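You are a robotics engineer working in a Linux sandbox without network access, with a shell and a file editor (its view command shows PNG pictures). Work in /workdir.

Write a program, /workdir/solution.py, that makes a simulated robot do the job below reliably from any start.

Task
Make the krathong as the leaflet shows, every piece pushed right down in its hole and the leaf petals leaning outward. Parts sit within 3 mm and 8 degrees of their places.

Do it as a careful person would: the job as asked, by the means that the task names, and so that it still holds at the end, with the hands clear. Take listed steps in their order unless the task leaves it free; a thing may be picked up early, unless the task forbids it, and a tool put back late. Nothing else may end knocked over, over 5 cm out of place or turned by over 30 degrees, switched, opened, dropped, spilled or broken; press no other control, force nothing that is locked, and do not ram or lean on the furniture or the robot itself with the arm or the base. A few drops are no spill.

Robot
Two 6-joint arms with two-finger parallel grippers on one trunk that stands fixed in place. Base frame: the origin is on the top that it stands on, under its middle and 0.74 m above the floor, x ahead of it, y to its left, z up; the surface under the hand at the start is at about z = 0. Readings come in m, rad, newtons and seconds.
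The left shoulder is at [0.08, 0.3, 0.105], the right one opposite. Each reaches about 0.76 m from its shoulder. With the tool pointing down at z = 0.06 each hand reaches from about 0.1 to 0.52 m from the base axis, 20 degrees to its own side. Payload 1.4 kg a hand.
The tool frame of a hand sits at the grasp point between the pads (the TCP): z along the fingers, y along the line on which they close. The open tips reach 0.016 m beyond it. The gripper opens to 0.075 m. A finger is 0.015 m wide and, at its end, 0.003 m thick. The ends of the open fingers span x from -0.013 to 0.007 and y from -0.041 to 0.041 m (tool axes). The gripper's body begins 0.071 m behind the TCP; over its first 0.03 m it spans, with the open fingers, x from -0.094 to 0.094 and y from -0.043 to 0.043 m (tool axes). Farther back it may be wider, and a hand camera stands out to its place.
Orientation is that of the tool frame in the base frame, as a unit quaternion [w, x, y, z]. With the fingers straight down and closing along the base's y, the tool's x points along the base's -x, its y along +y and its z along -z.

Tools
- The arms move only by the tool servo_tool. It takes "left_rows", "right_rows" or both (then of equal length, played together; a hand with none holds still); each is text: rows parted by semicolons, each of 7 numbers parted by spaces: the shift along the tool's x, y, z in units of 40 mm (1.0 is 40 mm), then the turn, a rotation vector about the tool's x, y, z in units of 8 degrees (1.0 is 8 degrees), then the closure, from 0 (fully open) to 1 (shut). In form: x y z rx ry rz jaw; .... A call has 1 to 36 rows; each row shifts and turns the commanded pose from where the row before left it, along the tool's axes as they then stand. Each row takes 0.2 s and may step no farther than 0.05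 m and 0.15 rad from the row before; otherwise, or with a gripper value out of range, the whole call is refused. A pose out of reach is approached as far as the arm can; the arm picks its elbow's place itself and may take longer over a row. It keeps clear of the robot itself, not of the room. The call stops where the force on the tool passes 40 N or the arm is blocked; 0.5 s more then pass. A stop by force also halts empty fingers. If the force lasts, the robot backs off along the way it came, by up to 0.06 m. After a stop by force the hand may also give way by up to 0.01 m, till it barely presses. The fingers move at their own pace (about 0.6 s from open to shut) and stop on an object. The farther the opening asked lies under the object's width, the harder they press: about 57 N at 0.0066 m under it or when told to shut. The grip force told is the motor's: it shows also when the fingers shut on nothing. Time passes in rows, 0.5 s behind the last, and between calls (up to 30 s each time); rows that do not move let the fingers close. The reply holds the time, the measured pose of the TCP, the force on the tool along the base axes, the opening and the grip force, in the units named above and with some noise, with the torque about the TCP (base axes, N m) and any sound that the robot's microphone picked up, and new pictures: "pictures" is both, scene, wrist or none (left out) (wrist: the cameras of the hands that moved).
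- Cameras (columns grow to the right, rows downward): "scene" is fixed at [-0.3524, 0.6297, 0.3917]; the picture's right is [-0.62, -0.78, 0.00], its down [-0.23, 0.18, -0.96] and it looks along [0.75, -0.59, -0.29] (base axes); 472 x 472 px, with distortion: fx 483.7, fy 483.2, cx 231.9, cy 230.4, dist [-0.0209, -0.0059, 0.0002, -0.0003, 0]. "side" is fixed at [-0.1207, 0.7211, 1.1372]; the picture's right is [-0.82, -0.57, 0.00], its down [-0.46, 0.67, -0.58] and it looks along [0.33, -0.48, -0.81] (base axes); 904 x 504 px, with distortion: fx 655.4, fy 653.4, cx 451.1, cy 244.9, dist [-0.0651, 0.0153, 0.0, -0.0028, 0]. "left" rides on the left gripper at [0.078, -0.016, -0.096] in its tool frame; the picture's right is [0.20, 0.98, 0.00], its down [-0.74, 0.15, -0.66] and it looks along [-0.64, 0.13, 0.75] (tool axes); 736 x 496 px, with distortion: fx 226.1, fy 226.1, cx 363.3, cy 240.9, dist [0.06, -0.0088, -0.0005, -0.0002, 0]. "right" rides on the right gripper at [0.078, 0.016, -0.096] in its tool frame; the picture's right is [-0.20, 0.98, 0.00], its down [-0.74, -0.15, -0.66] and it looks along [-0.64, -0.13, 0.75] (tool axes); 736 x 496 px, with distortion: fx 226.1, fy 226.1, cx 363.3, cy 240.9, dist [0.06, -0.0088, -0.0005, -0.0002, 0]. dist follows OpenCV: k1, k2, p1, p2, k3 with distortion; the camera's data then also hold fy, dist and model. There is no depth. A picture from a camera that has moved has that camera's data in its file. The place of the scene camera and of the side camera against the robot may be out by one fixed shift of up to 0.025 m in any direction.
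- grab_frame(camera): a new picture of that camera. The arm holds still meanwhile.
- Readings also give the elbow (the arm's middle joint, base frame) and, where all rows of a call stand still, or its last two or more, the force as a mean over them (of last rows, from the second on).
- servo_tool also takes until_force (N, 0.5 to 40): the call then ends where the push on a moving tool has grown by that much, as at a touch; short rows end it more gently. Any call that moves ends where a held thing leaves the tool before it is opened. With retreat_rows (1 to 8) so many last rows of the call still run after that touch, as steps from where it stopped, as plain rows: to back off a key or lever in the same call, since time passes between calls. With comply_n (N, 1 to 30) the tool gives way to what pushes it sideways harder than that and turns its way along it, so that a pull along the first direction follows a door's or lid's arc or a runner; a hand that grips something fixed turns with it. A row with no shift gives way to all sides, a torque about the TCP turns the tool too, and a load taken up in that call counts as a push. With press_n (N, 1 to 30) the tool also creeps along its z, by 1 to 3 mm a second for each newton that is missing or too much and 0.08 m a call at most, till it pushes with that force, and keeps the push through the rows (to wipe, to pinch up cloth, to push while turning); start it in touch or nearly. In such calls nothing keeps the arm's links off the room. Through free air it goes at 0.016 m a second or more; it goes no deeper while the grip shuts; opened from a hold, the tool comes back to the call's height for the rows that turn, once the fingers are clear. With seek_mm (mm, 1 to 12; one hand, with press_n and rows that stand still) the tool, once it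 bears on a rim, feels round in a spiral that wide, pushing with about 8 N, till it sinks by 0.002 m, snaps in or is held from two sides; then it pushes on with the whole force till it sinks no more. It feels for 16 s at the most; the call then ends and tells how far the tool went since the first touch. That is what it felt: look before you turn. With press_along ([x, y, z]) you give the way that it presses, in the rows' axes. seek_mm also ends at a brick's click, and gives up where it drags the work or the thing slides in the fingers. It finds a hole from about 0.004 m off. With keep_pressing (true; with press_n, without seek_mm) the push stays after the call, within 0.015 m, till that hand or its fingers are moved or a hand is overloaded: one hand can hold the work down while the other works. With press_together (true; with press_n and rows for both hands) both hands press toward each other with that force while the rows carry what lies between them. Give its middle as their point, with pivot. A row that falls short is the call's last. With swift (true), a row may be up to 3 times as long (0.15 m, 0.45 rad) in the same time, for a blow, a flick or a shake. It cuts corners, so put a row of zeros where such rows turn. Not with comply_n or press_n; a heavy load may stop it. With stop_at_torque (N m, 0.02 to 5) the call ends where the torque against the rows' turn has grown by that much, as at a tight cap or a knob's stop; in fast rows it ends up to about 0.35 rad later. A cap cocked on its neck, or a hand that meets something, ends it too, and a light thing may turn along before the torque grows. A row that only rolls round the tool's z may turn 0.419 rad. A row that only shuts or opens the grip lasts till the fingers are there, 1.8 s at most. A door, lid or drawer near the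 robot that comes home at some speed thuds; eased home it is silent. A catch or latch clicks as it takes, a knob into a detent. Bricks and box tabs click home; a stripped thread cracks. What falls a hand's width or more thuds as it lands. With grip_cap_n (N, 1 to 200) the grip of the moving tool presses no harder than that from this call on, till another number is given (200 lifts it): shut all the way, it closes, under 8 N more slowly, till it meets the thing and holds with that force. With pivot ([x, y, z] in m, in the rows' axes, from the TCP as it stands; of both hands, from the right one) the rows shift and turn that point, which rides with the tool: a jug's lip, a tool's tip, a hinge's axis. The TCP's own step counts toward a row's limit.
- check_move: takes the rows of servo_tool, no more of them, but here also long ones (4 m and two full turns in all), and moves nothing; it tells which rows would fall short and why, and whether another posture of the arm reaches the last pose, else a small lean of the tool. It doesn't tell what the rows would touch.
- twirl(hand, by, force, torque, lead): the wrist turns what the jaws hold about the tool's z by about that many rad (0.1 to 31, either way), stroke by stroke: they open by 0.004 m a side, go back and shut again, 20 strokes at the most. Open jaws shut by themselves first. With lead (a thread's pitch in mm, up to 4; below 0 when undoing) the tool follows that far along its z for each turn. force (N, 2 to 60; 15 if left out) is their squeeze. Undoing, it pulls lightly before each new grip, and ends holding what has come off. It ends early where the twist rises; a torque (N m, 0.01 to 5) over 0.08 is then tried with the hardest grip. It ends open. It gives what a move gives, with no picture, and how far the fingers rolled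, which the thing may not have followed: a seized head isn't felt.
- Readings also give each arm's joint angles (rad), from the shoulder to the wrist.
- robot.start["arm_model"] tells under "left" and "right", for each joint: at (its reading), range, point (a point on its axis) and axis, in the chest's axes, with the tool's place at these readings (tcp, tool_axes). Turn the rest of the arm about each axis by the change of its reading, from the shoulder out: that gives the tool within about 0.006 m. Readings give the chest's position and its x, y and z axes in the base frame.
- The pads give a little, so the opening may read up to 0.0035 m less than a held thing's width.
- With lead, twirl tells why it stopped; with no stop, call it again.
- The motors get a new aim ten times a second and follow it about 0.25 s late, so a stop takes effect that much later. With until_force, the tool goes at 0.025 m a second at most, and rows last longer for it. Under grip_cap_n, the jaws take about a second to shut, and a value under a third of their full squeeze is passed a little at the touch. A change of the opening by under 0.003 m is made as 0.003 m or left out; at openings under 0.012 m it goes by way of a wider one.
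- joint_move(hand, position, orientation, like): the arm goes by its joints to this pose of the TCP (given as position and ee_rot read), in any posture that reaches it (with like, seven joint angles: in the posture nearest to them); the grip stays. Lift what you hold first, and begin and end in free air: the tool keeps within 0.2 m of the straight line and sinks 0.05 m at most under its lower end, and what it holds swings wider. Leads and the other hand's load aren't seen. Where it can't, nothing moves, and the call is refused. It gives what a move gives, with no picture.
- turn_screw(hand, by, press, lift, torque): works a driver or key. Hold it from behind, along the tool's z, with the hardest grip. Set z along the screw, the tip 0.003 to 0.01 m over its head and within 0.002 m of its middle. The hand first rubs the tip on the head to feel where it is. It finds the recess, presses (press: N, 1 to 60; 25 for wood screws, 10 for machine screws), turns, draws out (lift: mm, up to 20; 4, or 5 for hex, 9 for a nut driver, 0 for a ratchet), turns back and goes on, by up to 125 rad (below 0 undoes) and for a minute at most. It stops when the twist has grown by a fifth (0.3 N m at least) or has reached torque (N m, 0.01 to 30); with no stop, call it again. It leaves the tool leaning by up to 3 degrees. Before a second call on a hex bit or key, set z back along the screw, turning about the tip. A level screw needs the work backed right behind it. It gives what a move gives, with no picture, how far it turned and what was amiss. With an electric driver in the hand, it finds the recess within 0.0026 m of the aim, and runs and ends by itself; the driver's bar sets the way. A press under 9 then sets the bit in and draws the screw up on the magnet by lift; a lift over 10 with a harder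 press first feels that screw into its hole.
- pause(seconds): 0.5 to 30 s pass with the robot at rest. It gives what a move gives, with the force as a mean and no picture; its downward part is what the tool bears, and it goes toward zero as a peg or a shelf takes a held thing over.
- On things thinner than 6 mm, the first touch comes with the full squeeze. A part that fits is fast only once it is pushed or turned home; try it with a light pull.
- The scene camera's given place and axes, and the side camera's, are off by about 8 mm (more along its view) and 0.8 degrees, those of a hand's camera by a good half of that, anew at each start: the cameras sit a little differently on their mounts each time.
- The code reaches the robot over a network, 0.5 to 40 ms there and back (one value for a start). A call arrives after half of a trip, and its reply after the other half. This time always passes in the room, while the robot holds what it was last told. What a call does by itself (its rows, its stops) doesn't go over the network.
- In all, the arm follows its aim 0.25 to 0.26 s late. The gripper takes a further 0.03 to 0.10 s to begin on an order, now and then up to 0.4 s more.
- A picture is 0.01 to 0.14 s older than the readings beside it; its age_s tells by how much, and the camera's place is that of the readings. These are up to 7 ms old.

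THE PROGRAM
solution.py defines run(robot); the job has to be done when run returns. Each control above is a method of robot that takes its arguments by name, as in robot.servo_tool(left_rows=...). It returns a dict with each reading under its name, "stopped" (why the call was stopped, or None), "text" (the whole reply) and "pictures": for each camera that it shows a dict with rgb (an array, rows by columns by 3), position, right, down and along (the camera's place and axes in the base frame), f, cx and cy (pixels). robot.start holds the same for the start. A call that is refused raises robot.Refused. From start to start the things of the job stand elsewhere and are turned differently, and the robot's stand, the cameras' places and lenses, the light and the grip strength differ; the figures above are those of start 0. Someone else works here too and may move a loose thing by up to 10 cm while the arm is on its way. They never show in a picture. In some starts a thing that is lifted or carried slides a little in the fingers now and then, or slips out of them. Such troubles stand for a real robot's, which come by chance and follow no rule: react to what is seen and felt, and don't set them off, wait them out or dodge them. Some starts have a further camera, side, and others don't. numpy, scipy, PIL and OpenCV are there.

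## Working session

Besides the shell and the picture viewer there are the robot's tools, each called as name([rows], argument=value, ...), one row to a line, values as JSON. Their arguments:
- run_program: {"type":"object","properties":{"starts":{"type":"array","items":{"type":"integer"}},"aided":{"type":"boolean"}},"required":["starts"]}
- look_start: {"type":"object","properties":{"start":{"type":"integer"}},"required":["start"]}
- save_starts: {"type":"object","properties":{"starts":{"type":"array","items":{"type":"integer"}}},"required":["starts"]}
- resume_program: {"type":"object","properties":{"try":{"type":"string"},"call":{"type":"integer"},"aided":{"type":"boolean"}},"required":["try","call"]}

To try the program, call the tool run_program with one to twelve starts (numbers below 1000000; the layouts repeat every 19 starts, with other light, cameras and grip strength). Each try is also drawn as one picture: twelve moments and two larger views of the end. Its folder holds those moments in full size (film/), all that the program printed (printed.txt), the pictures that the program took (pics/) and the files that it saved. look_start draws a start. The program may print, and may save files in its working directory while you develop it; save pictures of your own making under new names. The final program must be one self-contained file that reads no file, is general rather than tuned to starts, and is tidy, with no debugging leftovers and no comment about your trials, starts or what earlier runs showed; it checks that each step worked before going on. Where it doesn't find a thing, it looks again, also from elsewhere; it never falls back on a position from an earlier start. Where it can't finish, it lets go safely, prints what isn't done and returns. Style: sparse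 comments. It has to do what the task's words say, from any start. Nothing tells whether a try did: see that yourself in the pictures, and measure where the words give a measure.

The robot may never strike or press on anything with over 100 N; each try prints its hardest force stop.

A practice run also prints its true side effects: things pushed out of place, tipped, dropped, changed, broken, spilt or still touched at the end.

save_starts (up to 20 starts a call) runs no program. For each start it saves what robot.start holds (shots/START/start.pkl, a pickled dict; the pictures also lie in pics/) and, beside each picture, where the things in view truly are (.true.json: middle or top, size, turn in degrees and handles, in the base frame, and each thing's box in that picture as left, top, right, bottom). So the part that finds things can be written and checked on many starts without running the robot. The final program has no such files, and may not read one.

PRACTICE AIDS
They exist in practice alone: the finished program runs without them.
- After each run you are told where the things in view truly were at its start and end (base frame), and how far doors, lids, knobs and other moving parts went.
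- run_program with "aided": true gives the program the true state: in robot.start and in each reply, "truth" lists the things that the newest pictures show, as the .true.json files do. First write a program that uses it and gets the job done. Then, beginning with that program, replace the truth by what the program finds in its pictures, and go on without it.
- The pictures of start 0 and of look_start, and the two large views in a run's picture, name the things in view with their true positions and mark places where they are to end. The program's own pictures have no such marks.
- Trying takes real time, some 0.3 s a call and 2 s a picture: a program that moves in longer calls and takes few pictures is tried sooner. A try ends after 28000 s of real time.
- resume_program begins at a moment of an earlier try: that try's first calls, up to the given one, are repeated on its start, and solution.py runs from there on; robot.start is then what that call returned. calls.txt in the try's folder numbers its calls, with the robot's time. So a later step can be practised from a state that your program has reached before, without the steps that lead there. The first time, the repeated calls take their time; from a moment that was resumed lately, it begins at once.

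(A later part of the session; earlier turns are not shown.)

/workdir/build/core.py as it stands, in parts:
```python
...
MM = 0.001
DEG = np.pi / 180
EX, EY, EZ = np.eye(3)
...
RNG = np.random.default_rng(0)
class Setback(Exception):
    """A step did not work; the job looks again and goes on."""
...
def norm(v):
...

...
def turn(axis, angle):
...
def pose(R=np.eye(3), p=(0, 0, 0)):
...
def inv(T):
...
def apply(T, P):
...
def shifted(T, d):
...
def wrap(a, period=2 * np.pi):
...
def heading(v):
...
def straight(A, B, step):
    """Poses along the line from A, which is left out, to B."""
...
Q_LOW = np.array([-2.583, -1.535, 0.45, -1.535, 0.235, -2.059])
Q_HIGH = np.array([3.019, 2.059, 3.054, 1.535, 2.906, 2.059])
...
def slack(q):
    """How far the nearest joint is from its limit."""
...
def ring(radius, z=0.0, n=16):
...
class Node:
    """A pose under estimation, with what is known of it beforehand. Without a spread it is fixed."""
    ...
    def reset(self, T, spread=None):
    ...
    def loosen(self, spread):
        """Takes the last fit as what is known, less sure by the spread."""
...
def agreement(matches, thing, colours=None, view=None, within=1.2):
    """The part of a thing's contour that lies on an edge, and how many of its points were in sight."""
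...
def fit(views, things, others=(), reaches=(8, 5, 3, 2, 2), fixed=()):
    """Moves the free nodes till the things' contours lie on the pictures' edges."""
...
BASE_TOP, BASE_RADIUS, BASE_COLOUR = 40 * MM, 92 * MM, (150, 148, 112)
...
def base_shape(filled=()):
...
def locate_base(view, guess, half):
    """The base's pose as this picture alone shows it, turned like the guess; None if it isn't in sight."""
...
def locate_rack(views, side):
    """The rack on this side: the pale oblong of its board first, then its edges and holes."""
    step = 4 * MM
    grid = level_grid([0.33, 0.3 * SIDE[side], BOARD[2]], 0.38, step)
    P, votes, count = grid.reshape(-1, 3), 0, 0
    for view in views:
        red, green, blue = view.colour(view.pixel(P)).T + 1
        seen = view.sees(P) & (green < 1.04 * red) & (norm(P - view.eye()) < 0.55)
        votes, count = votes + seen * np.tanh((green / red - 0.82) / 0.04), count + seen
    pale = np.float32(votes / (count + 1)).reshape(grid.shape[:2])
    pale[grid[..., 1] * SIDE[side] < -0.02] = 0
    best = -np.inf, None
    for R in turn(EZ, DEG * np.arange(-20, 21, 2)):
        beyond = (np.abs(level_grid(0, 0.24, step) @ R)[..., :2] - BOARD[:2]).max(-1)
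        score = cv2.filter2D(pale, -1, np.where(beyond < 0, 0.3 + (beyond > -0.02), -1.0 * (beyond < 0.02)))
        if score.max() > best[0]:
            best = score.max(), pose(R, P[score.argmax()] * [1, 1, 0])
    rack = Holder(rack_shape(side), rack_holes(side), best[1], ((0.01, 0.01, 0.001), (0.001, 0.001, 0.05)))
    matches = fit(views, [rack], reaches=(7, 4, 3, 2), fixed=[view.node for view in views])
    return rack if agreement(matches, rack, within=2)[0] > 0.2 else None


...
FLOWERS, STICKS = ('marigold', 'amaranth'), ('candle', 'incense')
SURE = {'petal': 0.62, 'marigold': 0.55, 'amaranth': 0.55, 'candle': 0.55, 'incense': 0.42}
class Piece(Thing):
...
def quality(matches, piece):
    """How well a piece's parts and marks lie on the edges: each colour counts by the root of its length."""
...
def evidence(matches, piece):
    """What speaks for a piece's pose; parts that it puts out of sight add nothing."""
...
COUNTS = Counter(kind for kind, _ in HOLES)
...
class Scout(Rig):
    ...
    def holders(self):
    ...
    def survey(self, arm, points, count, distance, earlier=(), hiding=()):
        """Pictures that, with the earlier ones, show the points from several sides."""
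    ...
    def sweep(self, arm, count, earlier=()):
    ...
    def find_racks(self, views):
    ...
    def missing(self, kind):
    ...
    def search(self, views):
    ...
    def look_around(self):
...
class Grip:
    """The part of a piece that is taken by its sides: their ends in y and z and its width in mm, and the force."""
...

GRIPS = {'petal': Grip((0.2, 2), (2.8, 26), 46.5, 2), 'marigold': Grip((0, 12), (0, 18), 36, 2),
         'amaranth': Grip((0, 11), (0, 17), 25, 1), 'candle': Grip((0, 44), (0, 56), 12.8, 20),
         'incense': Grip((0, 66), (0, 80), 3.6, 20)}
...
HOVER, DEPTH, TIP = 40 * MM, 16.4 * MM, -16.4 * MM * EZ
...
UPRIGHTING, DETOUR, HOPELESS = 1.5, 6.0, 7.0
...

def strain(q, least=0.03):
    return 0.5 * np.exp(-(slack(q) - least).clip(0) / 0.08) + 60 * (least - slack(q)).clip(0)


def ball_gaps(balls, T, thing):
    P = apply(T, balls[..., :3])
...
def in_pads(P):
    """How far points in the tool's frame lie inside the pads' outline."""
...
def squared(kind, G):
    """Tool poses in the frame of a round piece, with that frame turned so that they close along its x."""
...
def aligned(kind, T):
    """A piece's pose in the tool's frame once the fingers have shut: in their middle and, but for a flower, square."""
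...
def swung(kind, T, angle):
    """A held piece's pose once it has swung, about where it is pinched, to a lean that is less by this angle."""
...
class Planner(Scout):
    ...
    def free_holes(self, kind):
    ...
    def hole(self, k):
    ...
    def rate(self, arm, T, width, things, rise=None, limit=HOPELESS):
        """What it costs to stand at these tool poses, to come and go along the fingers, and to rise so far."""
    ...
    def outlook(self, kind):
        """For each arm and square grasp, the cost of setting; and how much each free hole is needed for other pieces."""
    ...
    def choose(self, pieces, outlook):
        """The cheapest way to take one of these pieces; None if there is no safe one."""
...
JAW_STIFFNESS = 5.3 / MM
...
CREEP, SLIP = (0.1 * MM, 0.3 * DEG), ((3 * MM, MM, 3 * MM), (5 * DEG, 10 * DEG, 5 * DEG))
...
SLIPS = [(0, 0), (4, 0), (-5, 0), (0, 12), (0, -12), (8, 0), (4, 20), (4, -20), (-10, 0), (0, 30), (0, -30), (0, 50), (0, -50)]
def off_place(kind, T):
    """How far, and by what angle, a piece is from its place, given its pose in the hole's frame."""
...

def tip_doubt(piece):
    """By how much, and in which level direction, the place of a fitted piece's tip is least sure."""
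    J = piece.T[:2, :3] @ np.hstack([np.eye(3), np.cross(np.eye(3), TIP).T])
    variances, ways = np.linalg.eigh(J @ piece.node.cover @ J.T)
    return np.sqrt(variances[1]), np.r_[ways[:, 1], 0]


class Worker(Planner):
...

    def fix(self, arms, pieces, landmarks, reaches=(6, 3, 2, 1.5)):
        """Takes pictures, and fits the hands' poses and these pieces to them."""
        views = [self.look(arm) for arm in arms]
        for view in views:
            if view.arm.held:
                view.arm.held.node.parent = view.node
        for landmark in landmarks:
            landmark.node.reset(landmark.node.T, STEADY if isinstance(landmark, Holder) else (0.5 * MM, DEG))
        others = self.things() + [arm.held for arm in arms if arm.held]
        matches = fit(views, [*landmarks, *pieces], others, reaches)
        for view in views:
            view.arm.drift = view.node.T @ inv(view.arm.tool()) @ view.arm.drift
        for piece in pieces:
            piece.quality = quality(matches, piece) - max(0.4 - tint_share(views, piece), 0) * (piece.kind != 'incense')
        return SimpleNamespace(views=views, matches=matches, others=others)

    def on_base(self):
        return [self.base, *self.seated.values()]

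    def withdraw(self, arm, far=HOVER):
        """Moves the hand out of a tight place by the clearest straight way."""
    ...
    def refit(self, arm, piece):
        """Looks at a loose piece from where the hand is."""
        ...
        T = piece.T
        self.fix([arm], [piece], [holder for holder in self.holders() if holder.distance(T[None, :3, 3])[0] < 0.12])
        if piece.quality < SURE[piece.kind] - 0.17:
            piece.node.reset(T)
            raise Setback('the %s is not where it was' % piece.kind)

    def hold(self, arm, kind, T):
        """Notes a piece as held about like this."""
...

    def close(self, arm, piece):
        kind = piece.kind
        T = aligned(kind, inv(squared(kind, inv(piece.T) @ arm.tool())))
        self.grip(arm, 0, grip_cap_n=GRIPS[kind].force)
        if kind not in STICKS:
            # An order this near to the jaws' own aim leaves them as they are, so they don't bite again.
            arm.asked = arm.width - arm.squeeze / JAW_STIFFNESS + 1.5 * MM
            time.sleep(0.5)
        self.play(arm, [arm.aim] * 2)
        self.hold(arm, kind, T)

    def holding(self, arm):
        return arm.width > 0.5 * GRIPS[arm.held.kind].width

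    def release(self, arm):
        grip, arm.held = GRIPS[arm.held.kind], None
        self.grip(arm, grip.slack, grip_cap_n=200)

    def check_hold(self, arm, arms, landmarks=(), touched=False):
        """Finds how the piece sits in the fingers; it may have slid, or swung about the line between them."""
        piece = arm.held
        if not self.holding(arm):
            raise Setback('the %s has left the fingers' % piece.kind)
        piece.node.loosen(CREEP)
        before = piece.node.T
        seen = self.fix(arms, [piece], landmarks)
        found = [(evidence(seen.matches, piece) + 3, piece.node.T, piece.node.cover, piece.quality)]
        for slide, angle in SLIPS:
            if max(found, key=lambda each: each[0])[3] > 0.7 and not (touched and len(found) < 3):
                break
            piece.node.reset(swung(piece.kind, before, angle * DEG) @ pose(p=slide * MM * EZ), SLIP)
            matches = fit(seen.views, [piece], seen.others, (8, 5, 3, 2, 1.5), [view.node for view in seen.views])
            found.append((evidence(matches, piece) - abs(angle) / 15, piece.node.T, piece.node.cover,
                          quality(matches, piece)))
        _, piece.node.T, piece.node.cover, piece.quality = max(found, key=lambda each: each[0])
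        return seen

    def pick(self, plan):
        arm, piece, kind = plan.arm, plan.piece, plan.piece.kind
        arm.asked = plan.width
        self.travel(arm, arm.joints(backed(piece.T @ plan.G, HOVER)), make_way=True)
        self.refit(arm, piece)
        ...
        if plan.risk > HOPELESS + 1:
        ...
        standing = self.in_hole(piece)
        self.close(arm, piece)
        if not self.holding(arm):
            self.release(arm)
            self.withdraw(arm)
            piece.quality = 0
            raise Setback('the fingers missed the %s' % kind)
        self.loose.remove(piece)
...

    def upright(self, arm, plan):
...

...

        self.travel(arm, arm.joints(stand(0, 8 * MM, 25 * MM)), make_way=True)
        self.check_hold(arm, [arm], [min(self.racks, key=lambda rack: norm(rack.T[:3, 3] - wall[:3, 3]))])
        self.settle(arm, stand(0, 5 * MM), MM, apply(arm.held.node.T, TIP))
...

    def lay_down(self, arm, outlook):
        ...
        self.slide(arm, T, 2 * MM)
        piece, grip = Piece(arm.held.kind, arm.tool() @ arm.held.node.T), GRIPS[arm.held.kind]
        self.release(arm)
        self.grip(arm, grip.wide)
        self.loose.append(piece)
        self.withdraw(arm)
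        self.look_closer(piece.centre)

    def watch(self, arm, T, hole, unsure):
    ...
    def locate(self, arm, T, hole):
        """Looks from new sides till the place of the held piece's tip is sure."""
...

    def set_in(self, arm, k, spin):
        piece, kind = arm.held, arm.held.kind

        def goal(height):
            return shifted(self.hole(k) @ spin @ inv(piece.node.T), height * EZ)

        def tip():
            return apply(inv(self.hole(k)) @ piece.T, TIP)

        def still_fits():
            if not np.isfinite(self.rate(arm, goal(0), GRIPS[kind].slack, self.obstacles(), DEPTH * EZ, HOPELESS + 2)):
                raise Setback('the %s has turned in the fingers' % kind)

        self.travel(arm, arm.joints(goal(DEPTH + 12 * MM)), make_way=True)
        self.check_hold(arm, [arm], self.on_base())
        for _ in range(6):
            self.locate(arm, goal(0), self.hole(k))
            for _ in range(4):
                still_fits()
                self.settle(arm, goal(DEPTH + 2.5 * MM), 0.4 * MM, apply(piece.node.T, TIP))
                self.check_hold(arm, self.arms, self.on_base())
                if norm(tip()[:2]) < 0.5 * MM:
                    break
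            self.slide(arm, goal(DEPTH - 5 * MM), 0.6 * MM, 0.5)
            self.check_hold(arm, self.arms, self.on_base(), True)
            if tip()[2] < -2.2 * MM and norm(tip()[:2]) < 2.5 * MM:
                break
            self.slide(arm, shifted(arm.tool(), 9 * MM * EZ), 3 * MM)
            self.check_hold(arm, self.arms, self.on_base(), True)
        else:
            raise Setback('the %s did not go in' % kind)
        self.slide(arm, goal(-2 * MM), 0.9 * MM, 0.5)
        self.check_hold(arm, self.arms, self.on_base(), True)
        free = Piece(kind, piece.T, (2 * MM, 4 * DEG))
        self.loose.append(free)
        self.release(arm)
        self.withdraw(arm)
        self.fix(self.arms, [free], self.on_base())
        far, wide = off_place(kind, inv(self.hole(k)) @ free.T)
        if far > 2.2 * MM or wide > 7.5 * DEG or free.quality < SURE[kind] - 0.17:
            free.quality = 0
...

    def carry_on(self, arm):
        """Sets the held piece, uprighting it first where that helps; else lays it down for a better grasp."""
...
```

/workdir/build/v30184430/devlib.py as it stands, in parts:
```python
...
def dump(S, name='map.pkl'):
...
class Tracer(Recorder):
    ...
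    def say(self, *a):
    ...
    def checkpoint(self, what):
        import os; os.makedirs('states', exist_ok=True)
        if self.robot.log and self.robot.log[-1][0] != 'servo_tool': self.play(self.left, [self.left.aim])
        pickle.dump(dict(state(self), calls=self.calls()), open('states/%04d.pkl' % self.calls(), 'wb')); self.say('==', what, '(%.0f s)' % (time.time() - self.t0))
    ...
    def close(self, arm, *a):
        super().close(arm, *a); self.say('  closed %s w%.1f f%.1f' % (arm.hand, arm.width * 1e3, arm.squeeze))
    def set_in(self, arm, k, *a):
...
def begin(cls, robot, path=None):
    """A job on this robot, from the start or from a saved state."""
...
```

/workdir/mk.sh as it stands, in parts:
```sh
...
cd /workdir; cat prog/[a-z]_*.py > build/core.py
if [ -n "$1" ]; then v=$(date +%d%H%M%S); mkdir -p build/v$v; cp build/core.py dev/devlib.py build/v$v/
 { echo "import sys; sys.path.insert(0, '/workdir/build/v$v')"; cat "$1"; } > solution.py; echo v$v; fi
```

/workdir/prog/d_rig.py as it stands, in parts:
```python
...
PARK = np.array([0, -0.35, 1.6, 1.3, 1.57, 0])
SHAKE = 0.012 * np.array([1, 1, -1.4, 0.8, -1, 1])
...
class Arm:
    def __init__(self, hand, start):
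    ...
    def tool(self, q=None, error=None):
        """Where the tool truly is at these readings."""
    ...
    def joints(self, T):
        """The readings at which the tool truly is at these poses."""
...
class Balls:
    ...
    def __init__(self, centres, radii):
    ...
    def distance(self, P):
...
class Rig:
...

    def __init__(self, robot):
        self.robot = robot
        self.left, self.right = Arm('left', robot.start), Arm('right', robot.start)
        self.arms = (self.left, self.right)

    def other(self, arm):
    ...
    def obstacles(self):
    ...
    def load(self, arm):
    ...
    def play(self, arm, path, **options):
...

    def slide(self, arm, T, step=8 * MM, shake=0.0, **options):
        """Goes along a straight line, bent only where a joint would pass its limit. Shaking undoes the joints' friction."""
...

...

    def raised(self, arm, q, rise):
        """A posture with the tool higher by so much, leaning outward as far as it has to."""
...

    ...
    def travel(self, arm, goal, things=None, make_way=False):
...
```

View /workdir/tmp/m.png

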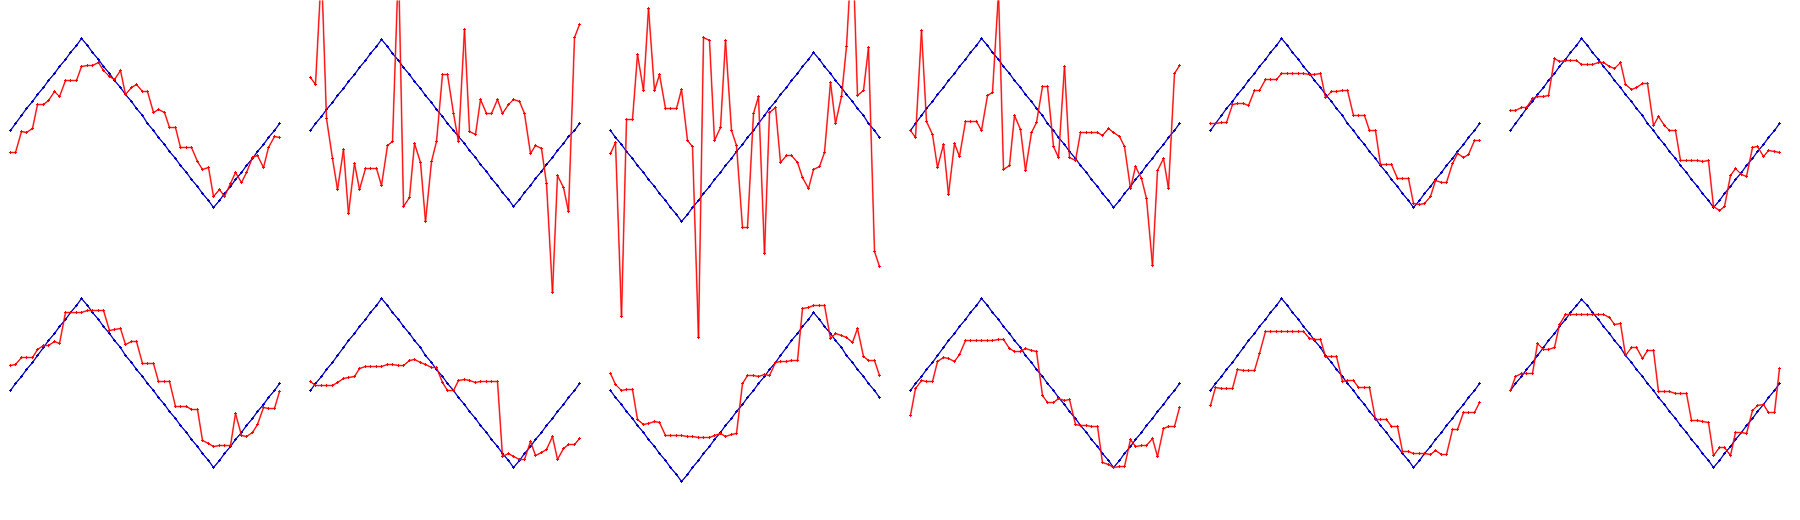

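```bash
cd /workdir
python - <<'EOF'
s=open('prog/d_rig.py').read()
old=s[s.index('    def slide(self'):s.index('    def raised(self')]
new='''    def slide(self, arm, stops, step=8 * MM, shake=0.0, **options):
        """Goes along straight lines, bent only where a joint would pass its limit. Shaking undoes the joints' friction."""
        stops = [arm.tool(arm.aim), *shifted(np.reshape(stops, (-1, 4, 4)), arm.lead)]
        path = arm.joints(np.vstack([straight(A, B, step) for A, B in zip(stops, stops[1:])]))
        if slack(path).min() < -0.15:
            raise Setback('out of reach')
        if shake:
            path = np.vstack([path] + [path[-1]] * 8)
            k = np.arange(len(path))[::-1, None]
            path = path + shake * SHAKE * (-1) ** k * np.minimum(k / 8, 1) * ((k <= 8) | (step < MM))
        self.play(arm, path.clip(Q_LOW, Q_HIGH), **options)

    def settle(self, arm, T, within=0.7 * MM, point=np.zeros(3), shake=0.8):
        """Corrects the aim till the readings put this point of the tool in its place."""
        for gain in (0.7, 0.5, 0.4, 0.3):
            self.slide(arm, T, shake=shake)
            miss = apply(T, point) - apply(arm.tool(), point)
            if norm(miss * [1, 1, 0.5]) < within:
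                break
            arm.lead = (arm.lead + gain * miss).clip(-12 * MM, 12 * MM)

'''
s=s.replace(old,new)
open('prog/d_rig.py','w').write(s)

s=open('prog/h_plan.py').read()
s=s.replace("'petal': Grip((0.2, 2), (2.8, 26), 46.5, 2)","'petal': Grip((0.2, 2), (2.8, 26), 46.5, 3)")
s=s.replace('''def strain(q, least=0.03):
    return 0.5 * np.exp(-(slack(q) - least).clip(0) / 0.08) + 60 * (least - slack(q)).clip(0)
''','''def strain(q, least=0.03):
    """The cost of joints near their limits, and of a stretched arm, which holds its aim badly."""
    stretch = np.exp((Q_LOW[2] - np.nan_to_num(q[..., 2]).clip(Q_LOW[2])) / 0.3)
    return 0.5 * np.exp(-(slack(q) - least).clip(0) / 0.08) + 60 * (least - slack(q)).clip(0) + 1.2 * stretch
''')
open('prog/h_plan.py','w').write(s)

s=open('prog/i_work.py').read()
s=s.replace('''def tip_doubt(piece):''','''def in_place(kind, T):
    far, wide = off_place(kind, T)
    return far < 2.2 * MM and wide < 7.5 * DEG


def tip_doubt(piece):''')
s=s.replace('''        for view in views:
            view.arm.drift =''','''        for holder in landmarks[:1]:
            share, count = agreement(matches, holder, ['dark', 'light'])
            if count > 40 and share < 0.2:
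                self.moved = holder
                raise Setback('the base or a rack has been moved')
        for view in views:
            view.arm.drift =''')
s=s.replace('''    def fix(self, arms,''','''    def __init__(self, robot):
        super().__init__(robot)
        self.moved = None

    def fix(self, arms,''')
s=s.replace('''            piece.node.reset(T)
            raise Setback('the %s is not where it was' % piece.kind)''','''            piece.node.reset(T)
            piece.quality = 0
            raise Setback('the %s is not where it was' % piece.kind)''')
s=s.replace("[holder for holder in self.holders() if holder.distance(T[None, :3, 3])[0] < 0.12])",
 "self.holders_near(T[:3, 3]))")
s=s.replace('''    def on_base(self):''','''    def holders_near(self, spot):
        ranked = sorted((holder.distance(spot[None])[0], k) for k, holder in enumerate(self.holders()))
        return [self.holders()[k] for far, k in ranked if far < 0.12]

    def on_base(self):''')
s=s.replace("[min(self.racks, key=lambda rack: norm(rack.T[:3, 3] - wall[:3, 3]))]","self.holders_near(wall[:3, 3])")
old=s[s.index('    def close(self'):s.index('    def pick(self')]
new='''    def close(self, arm, piece):
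        """Shuts the fingers on a piece; tells whether they have it."""
        kind, grip = piece.kind, GRIPS[piece.kind]
        T = aligned(kind, inv(squared(kind, inv(piece.T) @ arm.tool())))
        for _ in range(3):
            self.grip(arm, 0, grip_cap_n=grip.force)
            arm.read(self.robot.pause(seconds=0.5))
            squeeze = arm.squeeze
            if kind not in STICKS:
                # An order this near to the jaws' own aim leaves them as they are, so they don't bite again.
                self.grip(arm, arm.width - arm.squeeze / JAW_STIFFNESS + 1.4 * MM)
            if arm.width < 0.55 * grip.width:
                return False
            if min(squeeze, arm.squeeze) > 0.7 or arm.width < 0.88 * grip.width:
                break
        self.hold(arm, kind, T)
        return True

    def release(self, arm):
        """Opens the fingers; the piece is noted where they had it."""
        piece = Piece(arm.held.kind, arm.tool() @ arm.held.node.T, (2 * MM, 4 * DEG))
        piece.quality, arm.held = 0, None
        self.loose.append(piece)
        self.grip(arm, GRIPS[piece.kind].slack, grip_cap_n=200)
        return piece

    def check_hold(self, arm, arms, landmarks=(), touched=False):
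        """Finds how the piece sits in the fingers; it may have slid, or swung about the line between them."""
        piece = arm.held
        piece.node.loosen(CREEP)
        before = piece.node.T
        seen = self.fix(arms, [piece], landmarks)
        found = [(evidence(seen.matches, piece) + 3, piece.node.T, piece.node.cover, piece.quality)]
        for slide, angle in SLIPS:
            if max(found, key=lambda each: each[0])[3] > SURE[piece.kind] + 0.08 and not (touched and len(found) < 3):
                break
            piece.node.reset(swung(piece.kind, before, angle * DEG) @ pose(p=slide * MM * EZ), SLIP)
            matches = fit(seen.views, [piece], seen.others, (8, 5, 3, 2, 1.5), [view.node for view in seen.views])
            found.append((evidence(matches, piece) - abs(angle) / 15, piece.node.T, piece.node.cover,
                          quality(matches, piece)))
        _, piece.node.T, piece.node.cover, piece.quality = max(found, key=lambda each: each[0])
        pinched = in_pads(apply(piece.node.T, GRIPS[piece.kind].line)).max() > -2 * MM
        blind = piece.quality < SURE[piece.kind] - 0.17
        if arm.width < 0.55 * GRIPS[piece.kind].width or arm.squeeze < 0.6 and (blind or not pinched):
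            self.release(arm)
            raise Setback('the %s has left the fingers' % piece.kind)
        return seen

'''
s=s.replace(old,new)
s=s.replace('''        self.close(arm, piece)
        if not self.holding(arm):
            self.release(arm)
            self.withdraw(arm)
            piece.quality = 0
''','''        if not self.close(arm, piece):
            self.grip(arm, plan.width, grip_cap_n=200)
            piece.quality = 0
''')
s=s.replace('''        piece, grip = Piece(arm.held.kind, arm.tool() @ arm.held.node.T), GRIPS[arm.held.kind]
        self.release(arm)
        self.grip(arm, grip.wide)
        self.loose.append(piece)
        self.withdraw(arm)
        self.look_closer(piece.centre)
''','''        self.grip(arm, GRIPS[self.release(arm).kind].wide)
        self.withdraw(arm)
''')
old=s[s.index('    def set_in(self'):s.index('    def carry_on(self')]
new='''    def set_in(self, arm, k, spin):
        """Feels the held piece's tip into a hole, takes it right down and lets go."""
        piece, kind = arm.held, arm.held.kind

        def goal(height):
            return shifted(self.hole(k) @ spin @ inv(piece.node.T), np.multiply.outer(height, EZ))

        def tip():
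            return apply(inv(self.hole(k)) @ piece.T, TIP)

        def lowest():
            heights = MM * np.array([-2, 0, 3, 6])
            room = np.isfinite(self.rate(arm, goal(heights), GRIPS[kind].slack, self.obstacles(), DEPTH * EZ, HOPELESS + 2))
            if not room.any():
                raise Setback('the %s has turned in the fingers' % kind)
            return heights[room.argmax()]

        self.travel(arm, arm.joints(goal(DEPTH + 12 * MM)), make_way=True)
        self.check_hold(arm, [arm], self.on_base())
        for attempt in range(8):
            if attempt % 2 == 0:
                self.locate(arm, goal(0), self.hole(k))
            for _ in range(3):
                low = lowest()
                self.settle(arm, goal(DEPTH + 5 * MM), 0.5 * MM, apply(piece.node.T, TIP))
                read = apply(arm.tool() @ piece.node.T, TIP)
                self.check_hold(arm, self.arms, self.on_base())
                if norm(apply(piece.T, TIP) - read) < 1.5 * MM:
                    break
            aside = RNG.normal(0, 0.15 * MM * min(attempt, 4), 3) * [1, 1, 0]
            self.slide(arm, shifted(goal(DEPTH + MM * np.array([4, -5])), aside), 0.5 * MM, 0.5)
            self.check_hold(arm, self.arms, self.on_base(), True)
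            if tip()[2] < -2.5 * MM and norm(tip()[:2]) < 2.5 * MM:
                break
            self.slide(arm, shifted(arm.tool(), 10 * MM * EZ), 3 * MM)
            self.check_hold(arm, self.arms, self.on_base(), True)
        else:
            raise Setback('the %s did not go in' % kind)
        self.slide(arm, goal(low), 0.9 * MM, 0.4)
        self.check_hold(arm, self.arms, self.on_base(), True)
        piece = self.release(arm)
        self.withdraw(arm)
        piece.node.reset(self.hole(k) @ spin, (3 * MM, 4 * DEG))
        self.fix(self.arms, [piece], self.on_base())

'''
s=s.replace(old,new)
open('prog/i_work.py','w').write(s)

open('prog/j_job.py','w').write('''

# ---------------------------------------------------------------- the job

class Job(Worker):
    """Works through the leaflet, and looks again whenever the map is in doubt."""

    def count_seated(self):
        for piece in list(self.loose):
            for k in self.free_holes(piece.kind):
                if piece.quality > SURE[piece.kind] - 0.1 and in_place(piece.kind, inv(self.hole(k)) @ piece.T):
                    self.loose.remove(piece)
                    piece.node, piece.quality = Node(inv(self.base.T) @ piece.T, parent=self.base.node), 1.0
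                    self.seated[k] = piece
        self.base.shape = base_shape(tuple(sorted(self.seated)))

    def look_again(self, count):
        """Maps the table anew."""
        for arm in self.arms:
            self.travel(arm, PARK)
        views = [view for arm in self.arms for view in self.sweep(arm, count)]
        if self.moved is self.base:
            view = self.survey(self.left, apply(self.base.T, ring(0.1)), 1, (0.28, 0.34))[0]
            T = locate_base(view, self.base.T, 0.22)
            if T is None:
                raise Setback('the base was not found')
            yaw = heading(self.base.T[:, 0]) + wrap(heading(T[:, 0]) - heading(self.base.T[:, 0]), 2 * np.pi / 3)
            self.base.node.reset(pose(turn(EZ, yaw), [*T[:2, 3], BASE_TOP]))
        elif self.moved:
            backdrop = self.backdrop
            if not self.find_racks(views):
                raise Setback('the racks were not found')
            self.backdrop = backdrop
        self.moved = None
        self.search(views)

    def clear_doubts(self, kind):
        if self.moved:
            self.look_again(7)
        for piece in [piece for piece in self.loose if not piece.sure and piece.kind == kind]:
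            for radius in (0.06, 0.13):
                if self.missing(kind):
                    self.look_closer(piece.centre, radius)
        if self.missing(kind) and not any(piece.kind == kind and piece.sure for piece in self.loose):
            self.look_again(7)
        self.count_seated()

    def work_on(self, kind):
        for arm in self.arms:
            if arm.held:
                return self.carry_on(arm)
        self.clear_doubts(kind)
        if self.free_holes(kind):
            plan = self.choose([piece for piece in self.loose if piece.kind == kind], self.outlook(kind))
            if not plan:
                raise Setback('no %s can be taken' % kind)
            self.pick(plan)

    def back_off(self):
        for arm in self.arms:
            if self.room(arm, arm.q[None], arm.width, self.obstacles(), self.load(arm))[0] < 6 * MM:
                with contextlib.suppress(Setback):
                    self.withdraw(arm, 30 * MM)

    def make(self):
        self.look_around()
        self.set_all()

    def set_all(self):
        for kind in COUNTS:
            setbacks = 0
            for _ in range(8 * COUNTS[kind] + 10):
                if not self.free_holes(kind) or setbacks > 8:
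                    break
                done = len(self.seated)
                try:
                    self.work_on(kind)
                except Setback as why:
                    self.note_setback(why)
                    setbacks += 1
                    self.back_off()
                self.count_seated()
                setbacks *= len(self.seated) == done
        for arm in self.arms:
            self.travel(arm, PARK)

    def note_setback(self, why):
        print(why)
''')
s=open('dev/devlib.py').read()
s=s.replace("""        super().close(arm, *a); self.say('  closed %s w%.1f f%.1f' % (arm.hand, arm.width * 1e3, arm.squeeze))""",
"""        n = len(self.robot.log); ok = super().close(arm, *a)
        self.say('  closed', a[0].kind, ok, *['%s%.1f/%.1f' % (c[0][0], c[2][arm.hand + '_grip_width'] * 1e3, c[2][arm.hand + '_gripper_force']) for c in self.robot.log[n:]]); return ok
    def note_setback(self, why):
        tb = traceback.extract_tb(why.__traceback__); self.say('!! SETBACK', why, '<', ' '.join(f.name for f in tb[1:] if 'devlib' not in f.filename))
    def look_closer(self, spot, *a, **k):
        super().look_closer(spot, *a, **k); self.say('  closer', spot.round(3), a, [(p.kind[:3], '%.2f' % p.quality, int(np.degrees(np.arccos(p.T[2, 2].clip(-1, 1))))) for p in self.loose if C.norm((p.centre - spot)[:2]) < .13])
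    def look_again(self, *a):
        self.checkpoint('look again'); super().look_again(*a); self.say('  missing', {k: self.missing(k) for k in C.COUNTS})
    def count_seated(self):
        old = set(self.seated); super().count_seated()
        for k in set(self.seated) - old: self.say('++ SEATED', k, self.seated[k].kind)""")
s=s.replace("self.robot.log[-1][0] != 'servo_tool': self.play","self.robot.log[-1][0] != 'servo_tool': self.play")
open('dev/devlib.py','w').write(s)
EOF
cat > dev/full.py <<'EOF'
from devlib import *
from core import *
class Dev(Tracer, Job): pass
def run(robot):
    S = begin(Dev, robot)
    try:
        S.look_around(); S.checkpoint('mapped %s' % {k: S.missing(k) for k in COUNTS}); dump(S); S.set_all()
    except Exception: traceback.print_exc()
    S.checkpoint('end'); pickle.dump(S.robot.log, open('calls.pkl', 'wb')); print('seated', len(S.seated), 'free', [k for k in range(19) if k not in S.seated])
EOF
cat > dev/work.py <<'EOF'
from devlib import *
from core import *
STATE = '/workdir/runs/021_start9/map.pkl'
class Dev(Tracer, Job): pass
def run(robot):
    S = begin(Dev, robot, STATE)
    try: S.set_all()
    except Exception: traceback.print_exc()
    S.checkpoint('end'); pickle.dump(S.robot.log, open('calls.pkl', 'wb')); print('seated', len(S.seated), 'free', [k for k in range(19) if k not in S.seated])
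EOF
./mk.sh dev/full.py; python -m pyflakes build/core.py 2>&1 | head; sed -n 25,60p prog/e_see.py
```

```text
v30212937
python3.13: No module named pyflakes
                spots.append([*grid[around][spot > 0].mean(0), area])
    return np.array(spots).reshape(-1, 4)


def locate_base(view, guess, half):
    """The base's pose as this picture alone shows it, turned like the guess; None if it isn't in sight."""
    holes = np.array([T[:3, 3] for _, T in HOLES])
    areas = np.array([ConvexHull(MOUTHS[kind][:, :2]).volume for kind, _ in HOLES])
    spots = dark_spots(view, guess[:3, 3], half)
    turns = turn(EZ, heading(guess[:, 0]) + DEG * np.arange(-60, 60, 2))
    best = 6.0, None, None
    for centre in spots[spots[:, 3] > 50e-6, :3]:
        near = spots[norm(spots[:, :3] - centre) < 0.12]
        for scale in np.arange(0.8, 1.3, 0.03) if len(near) > 8 else ():
            miss = norm(centre + scale * (holes @ turns.swapaxes(1, 2))[:, :, None] - near[:, :3])
            miss += np.abs(np.log(near[:, 3] / scale ** 2 / areas[:, None])) > 0.9
            score = np.exp(-(miss.min(2) / (5 * MM)) ** 2).sum(1)
            k = np.argmax(score)
            if score[k] > best[0]:
                best = score[k], pose(turns[k], centre), (near[miss[k].argmin(1), :3], miss[k].min(1) < 8 * MM)
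    if best[1] is None:
        return None
    T, (found, paired) = best[1:]
    uv = view.pixel(found[paired])
    x = optimize.least_squares(lambda x: (view.pixel(apply(T @ twist(x), holes[paired])) - uv).ravel(), np.zeros(6),
                               loss='soft_l1', f_scale=0.5, x_scale=np.repeat([0.01, 0.05], 3)).x
    return T @ twist(x)


def locate_rack(views, side):
    """The rack on this side: the pale oblong of its board first, then its edges and holes."""
    step = 4 * MM
    grid = level_grid([0.33, 0.3 * SIDE[side], BOARD[2]], 0.38, step)
    P, votes, count = grid.reshape(-1, 3), 0, 0
    for view in views:
        red, green, blue = view.colour(view.pixel(P)).T + 1
```

```bash
cd /workdir; python - <<'EOF'
s=open('dev/devlib.py').read()
s=s.replace("""    def note_setback(self""","""    def work_on(self, kind):
        try: return super().work_on(kind)
        except C.Setback: raise
        except Exception:
            self.say('!!!! BUG', traceback.format_exc()[-700:]); raise C.Setback('bug')
    def note_setback(self""")
open('dev/devlib.py','w').write(s)
EOF
./mk.sh dev/full.py; python - <<'EOF'
import ast,builtins,sys
sys.path.insert(0,'/workdir/build');import core
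src=open('/workdir/build/core.py').read();t=ast.parse(src)
stored={n.id for n in ast.walk(t) if isinstance(n,ast.Name) and isinstance(n.ctx,ast.Store)}|{a.arg for n in ast.walk(t) if isinstance(n,ast.arguments) for a in n.args+n.kwonlyargs+[x for x in (n.vararg,n.kwarg) if x]}|{n.name for n in ast.walk(t) if isinstance(n,(ast.FunctionDef,ast.ExceptHandler))}
print({n.id for n in ast.walk(t) if isinstance(n,ast.Name)}-stored-set(dir(core))-set(dir(builtins)))
attrs={n.attr for n in ast.walk(t) if isinstance(n,ast.Attribute) and isinstance(n.value,ast.Name) and n.value.id=='self' and isinstance(n.ctx,ast.Load)}
print(attrs-{n.attr for n in ast.walk(t) if isinstance(n,ast.Attribute) and isinstance(n.ctx,ast.Store)}-stored)
EOF
```

```text
v30213004
set()
set()
```

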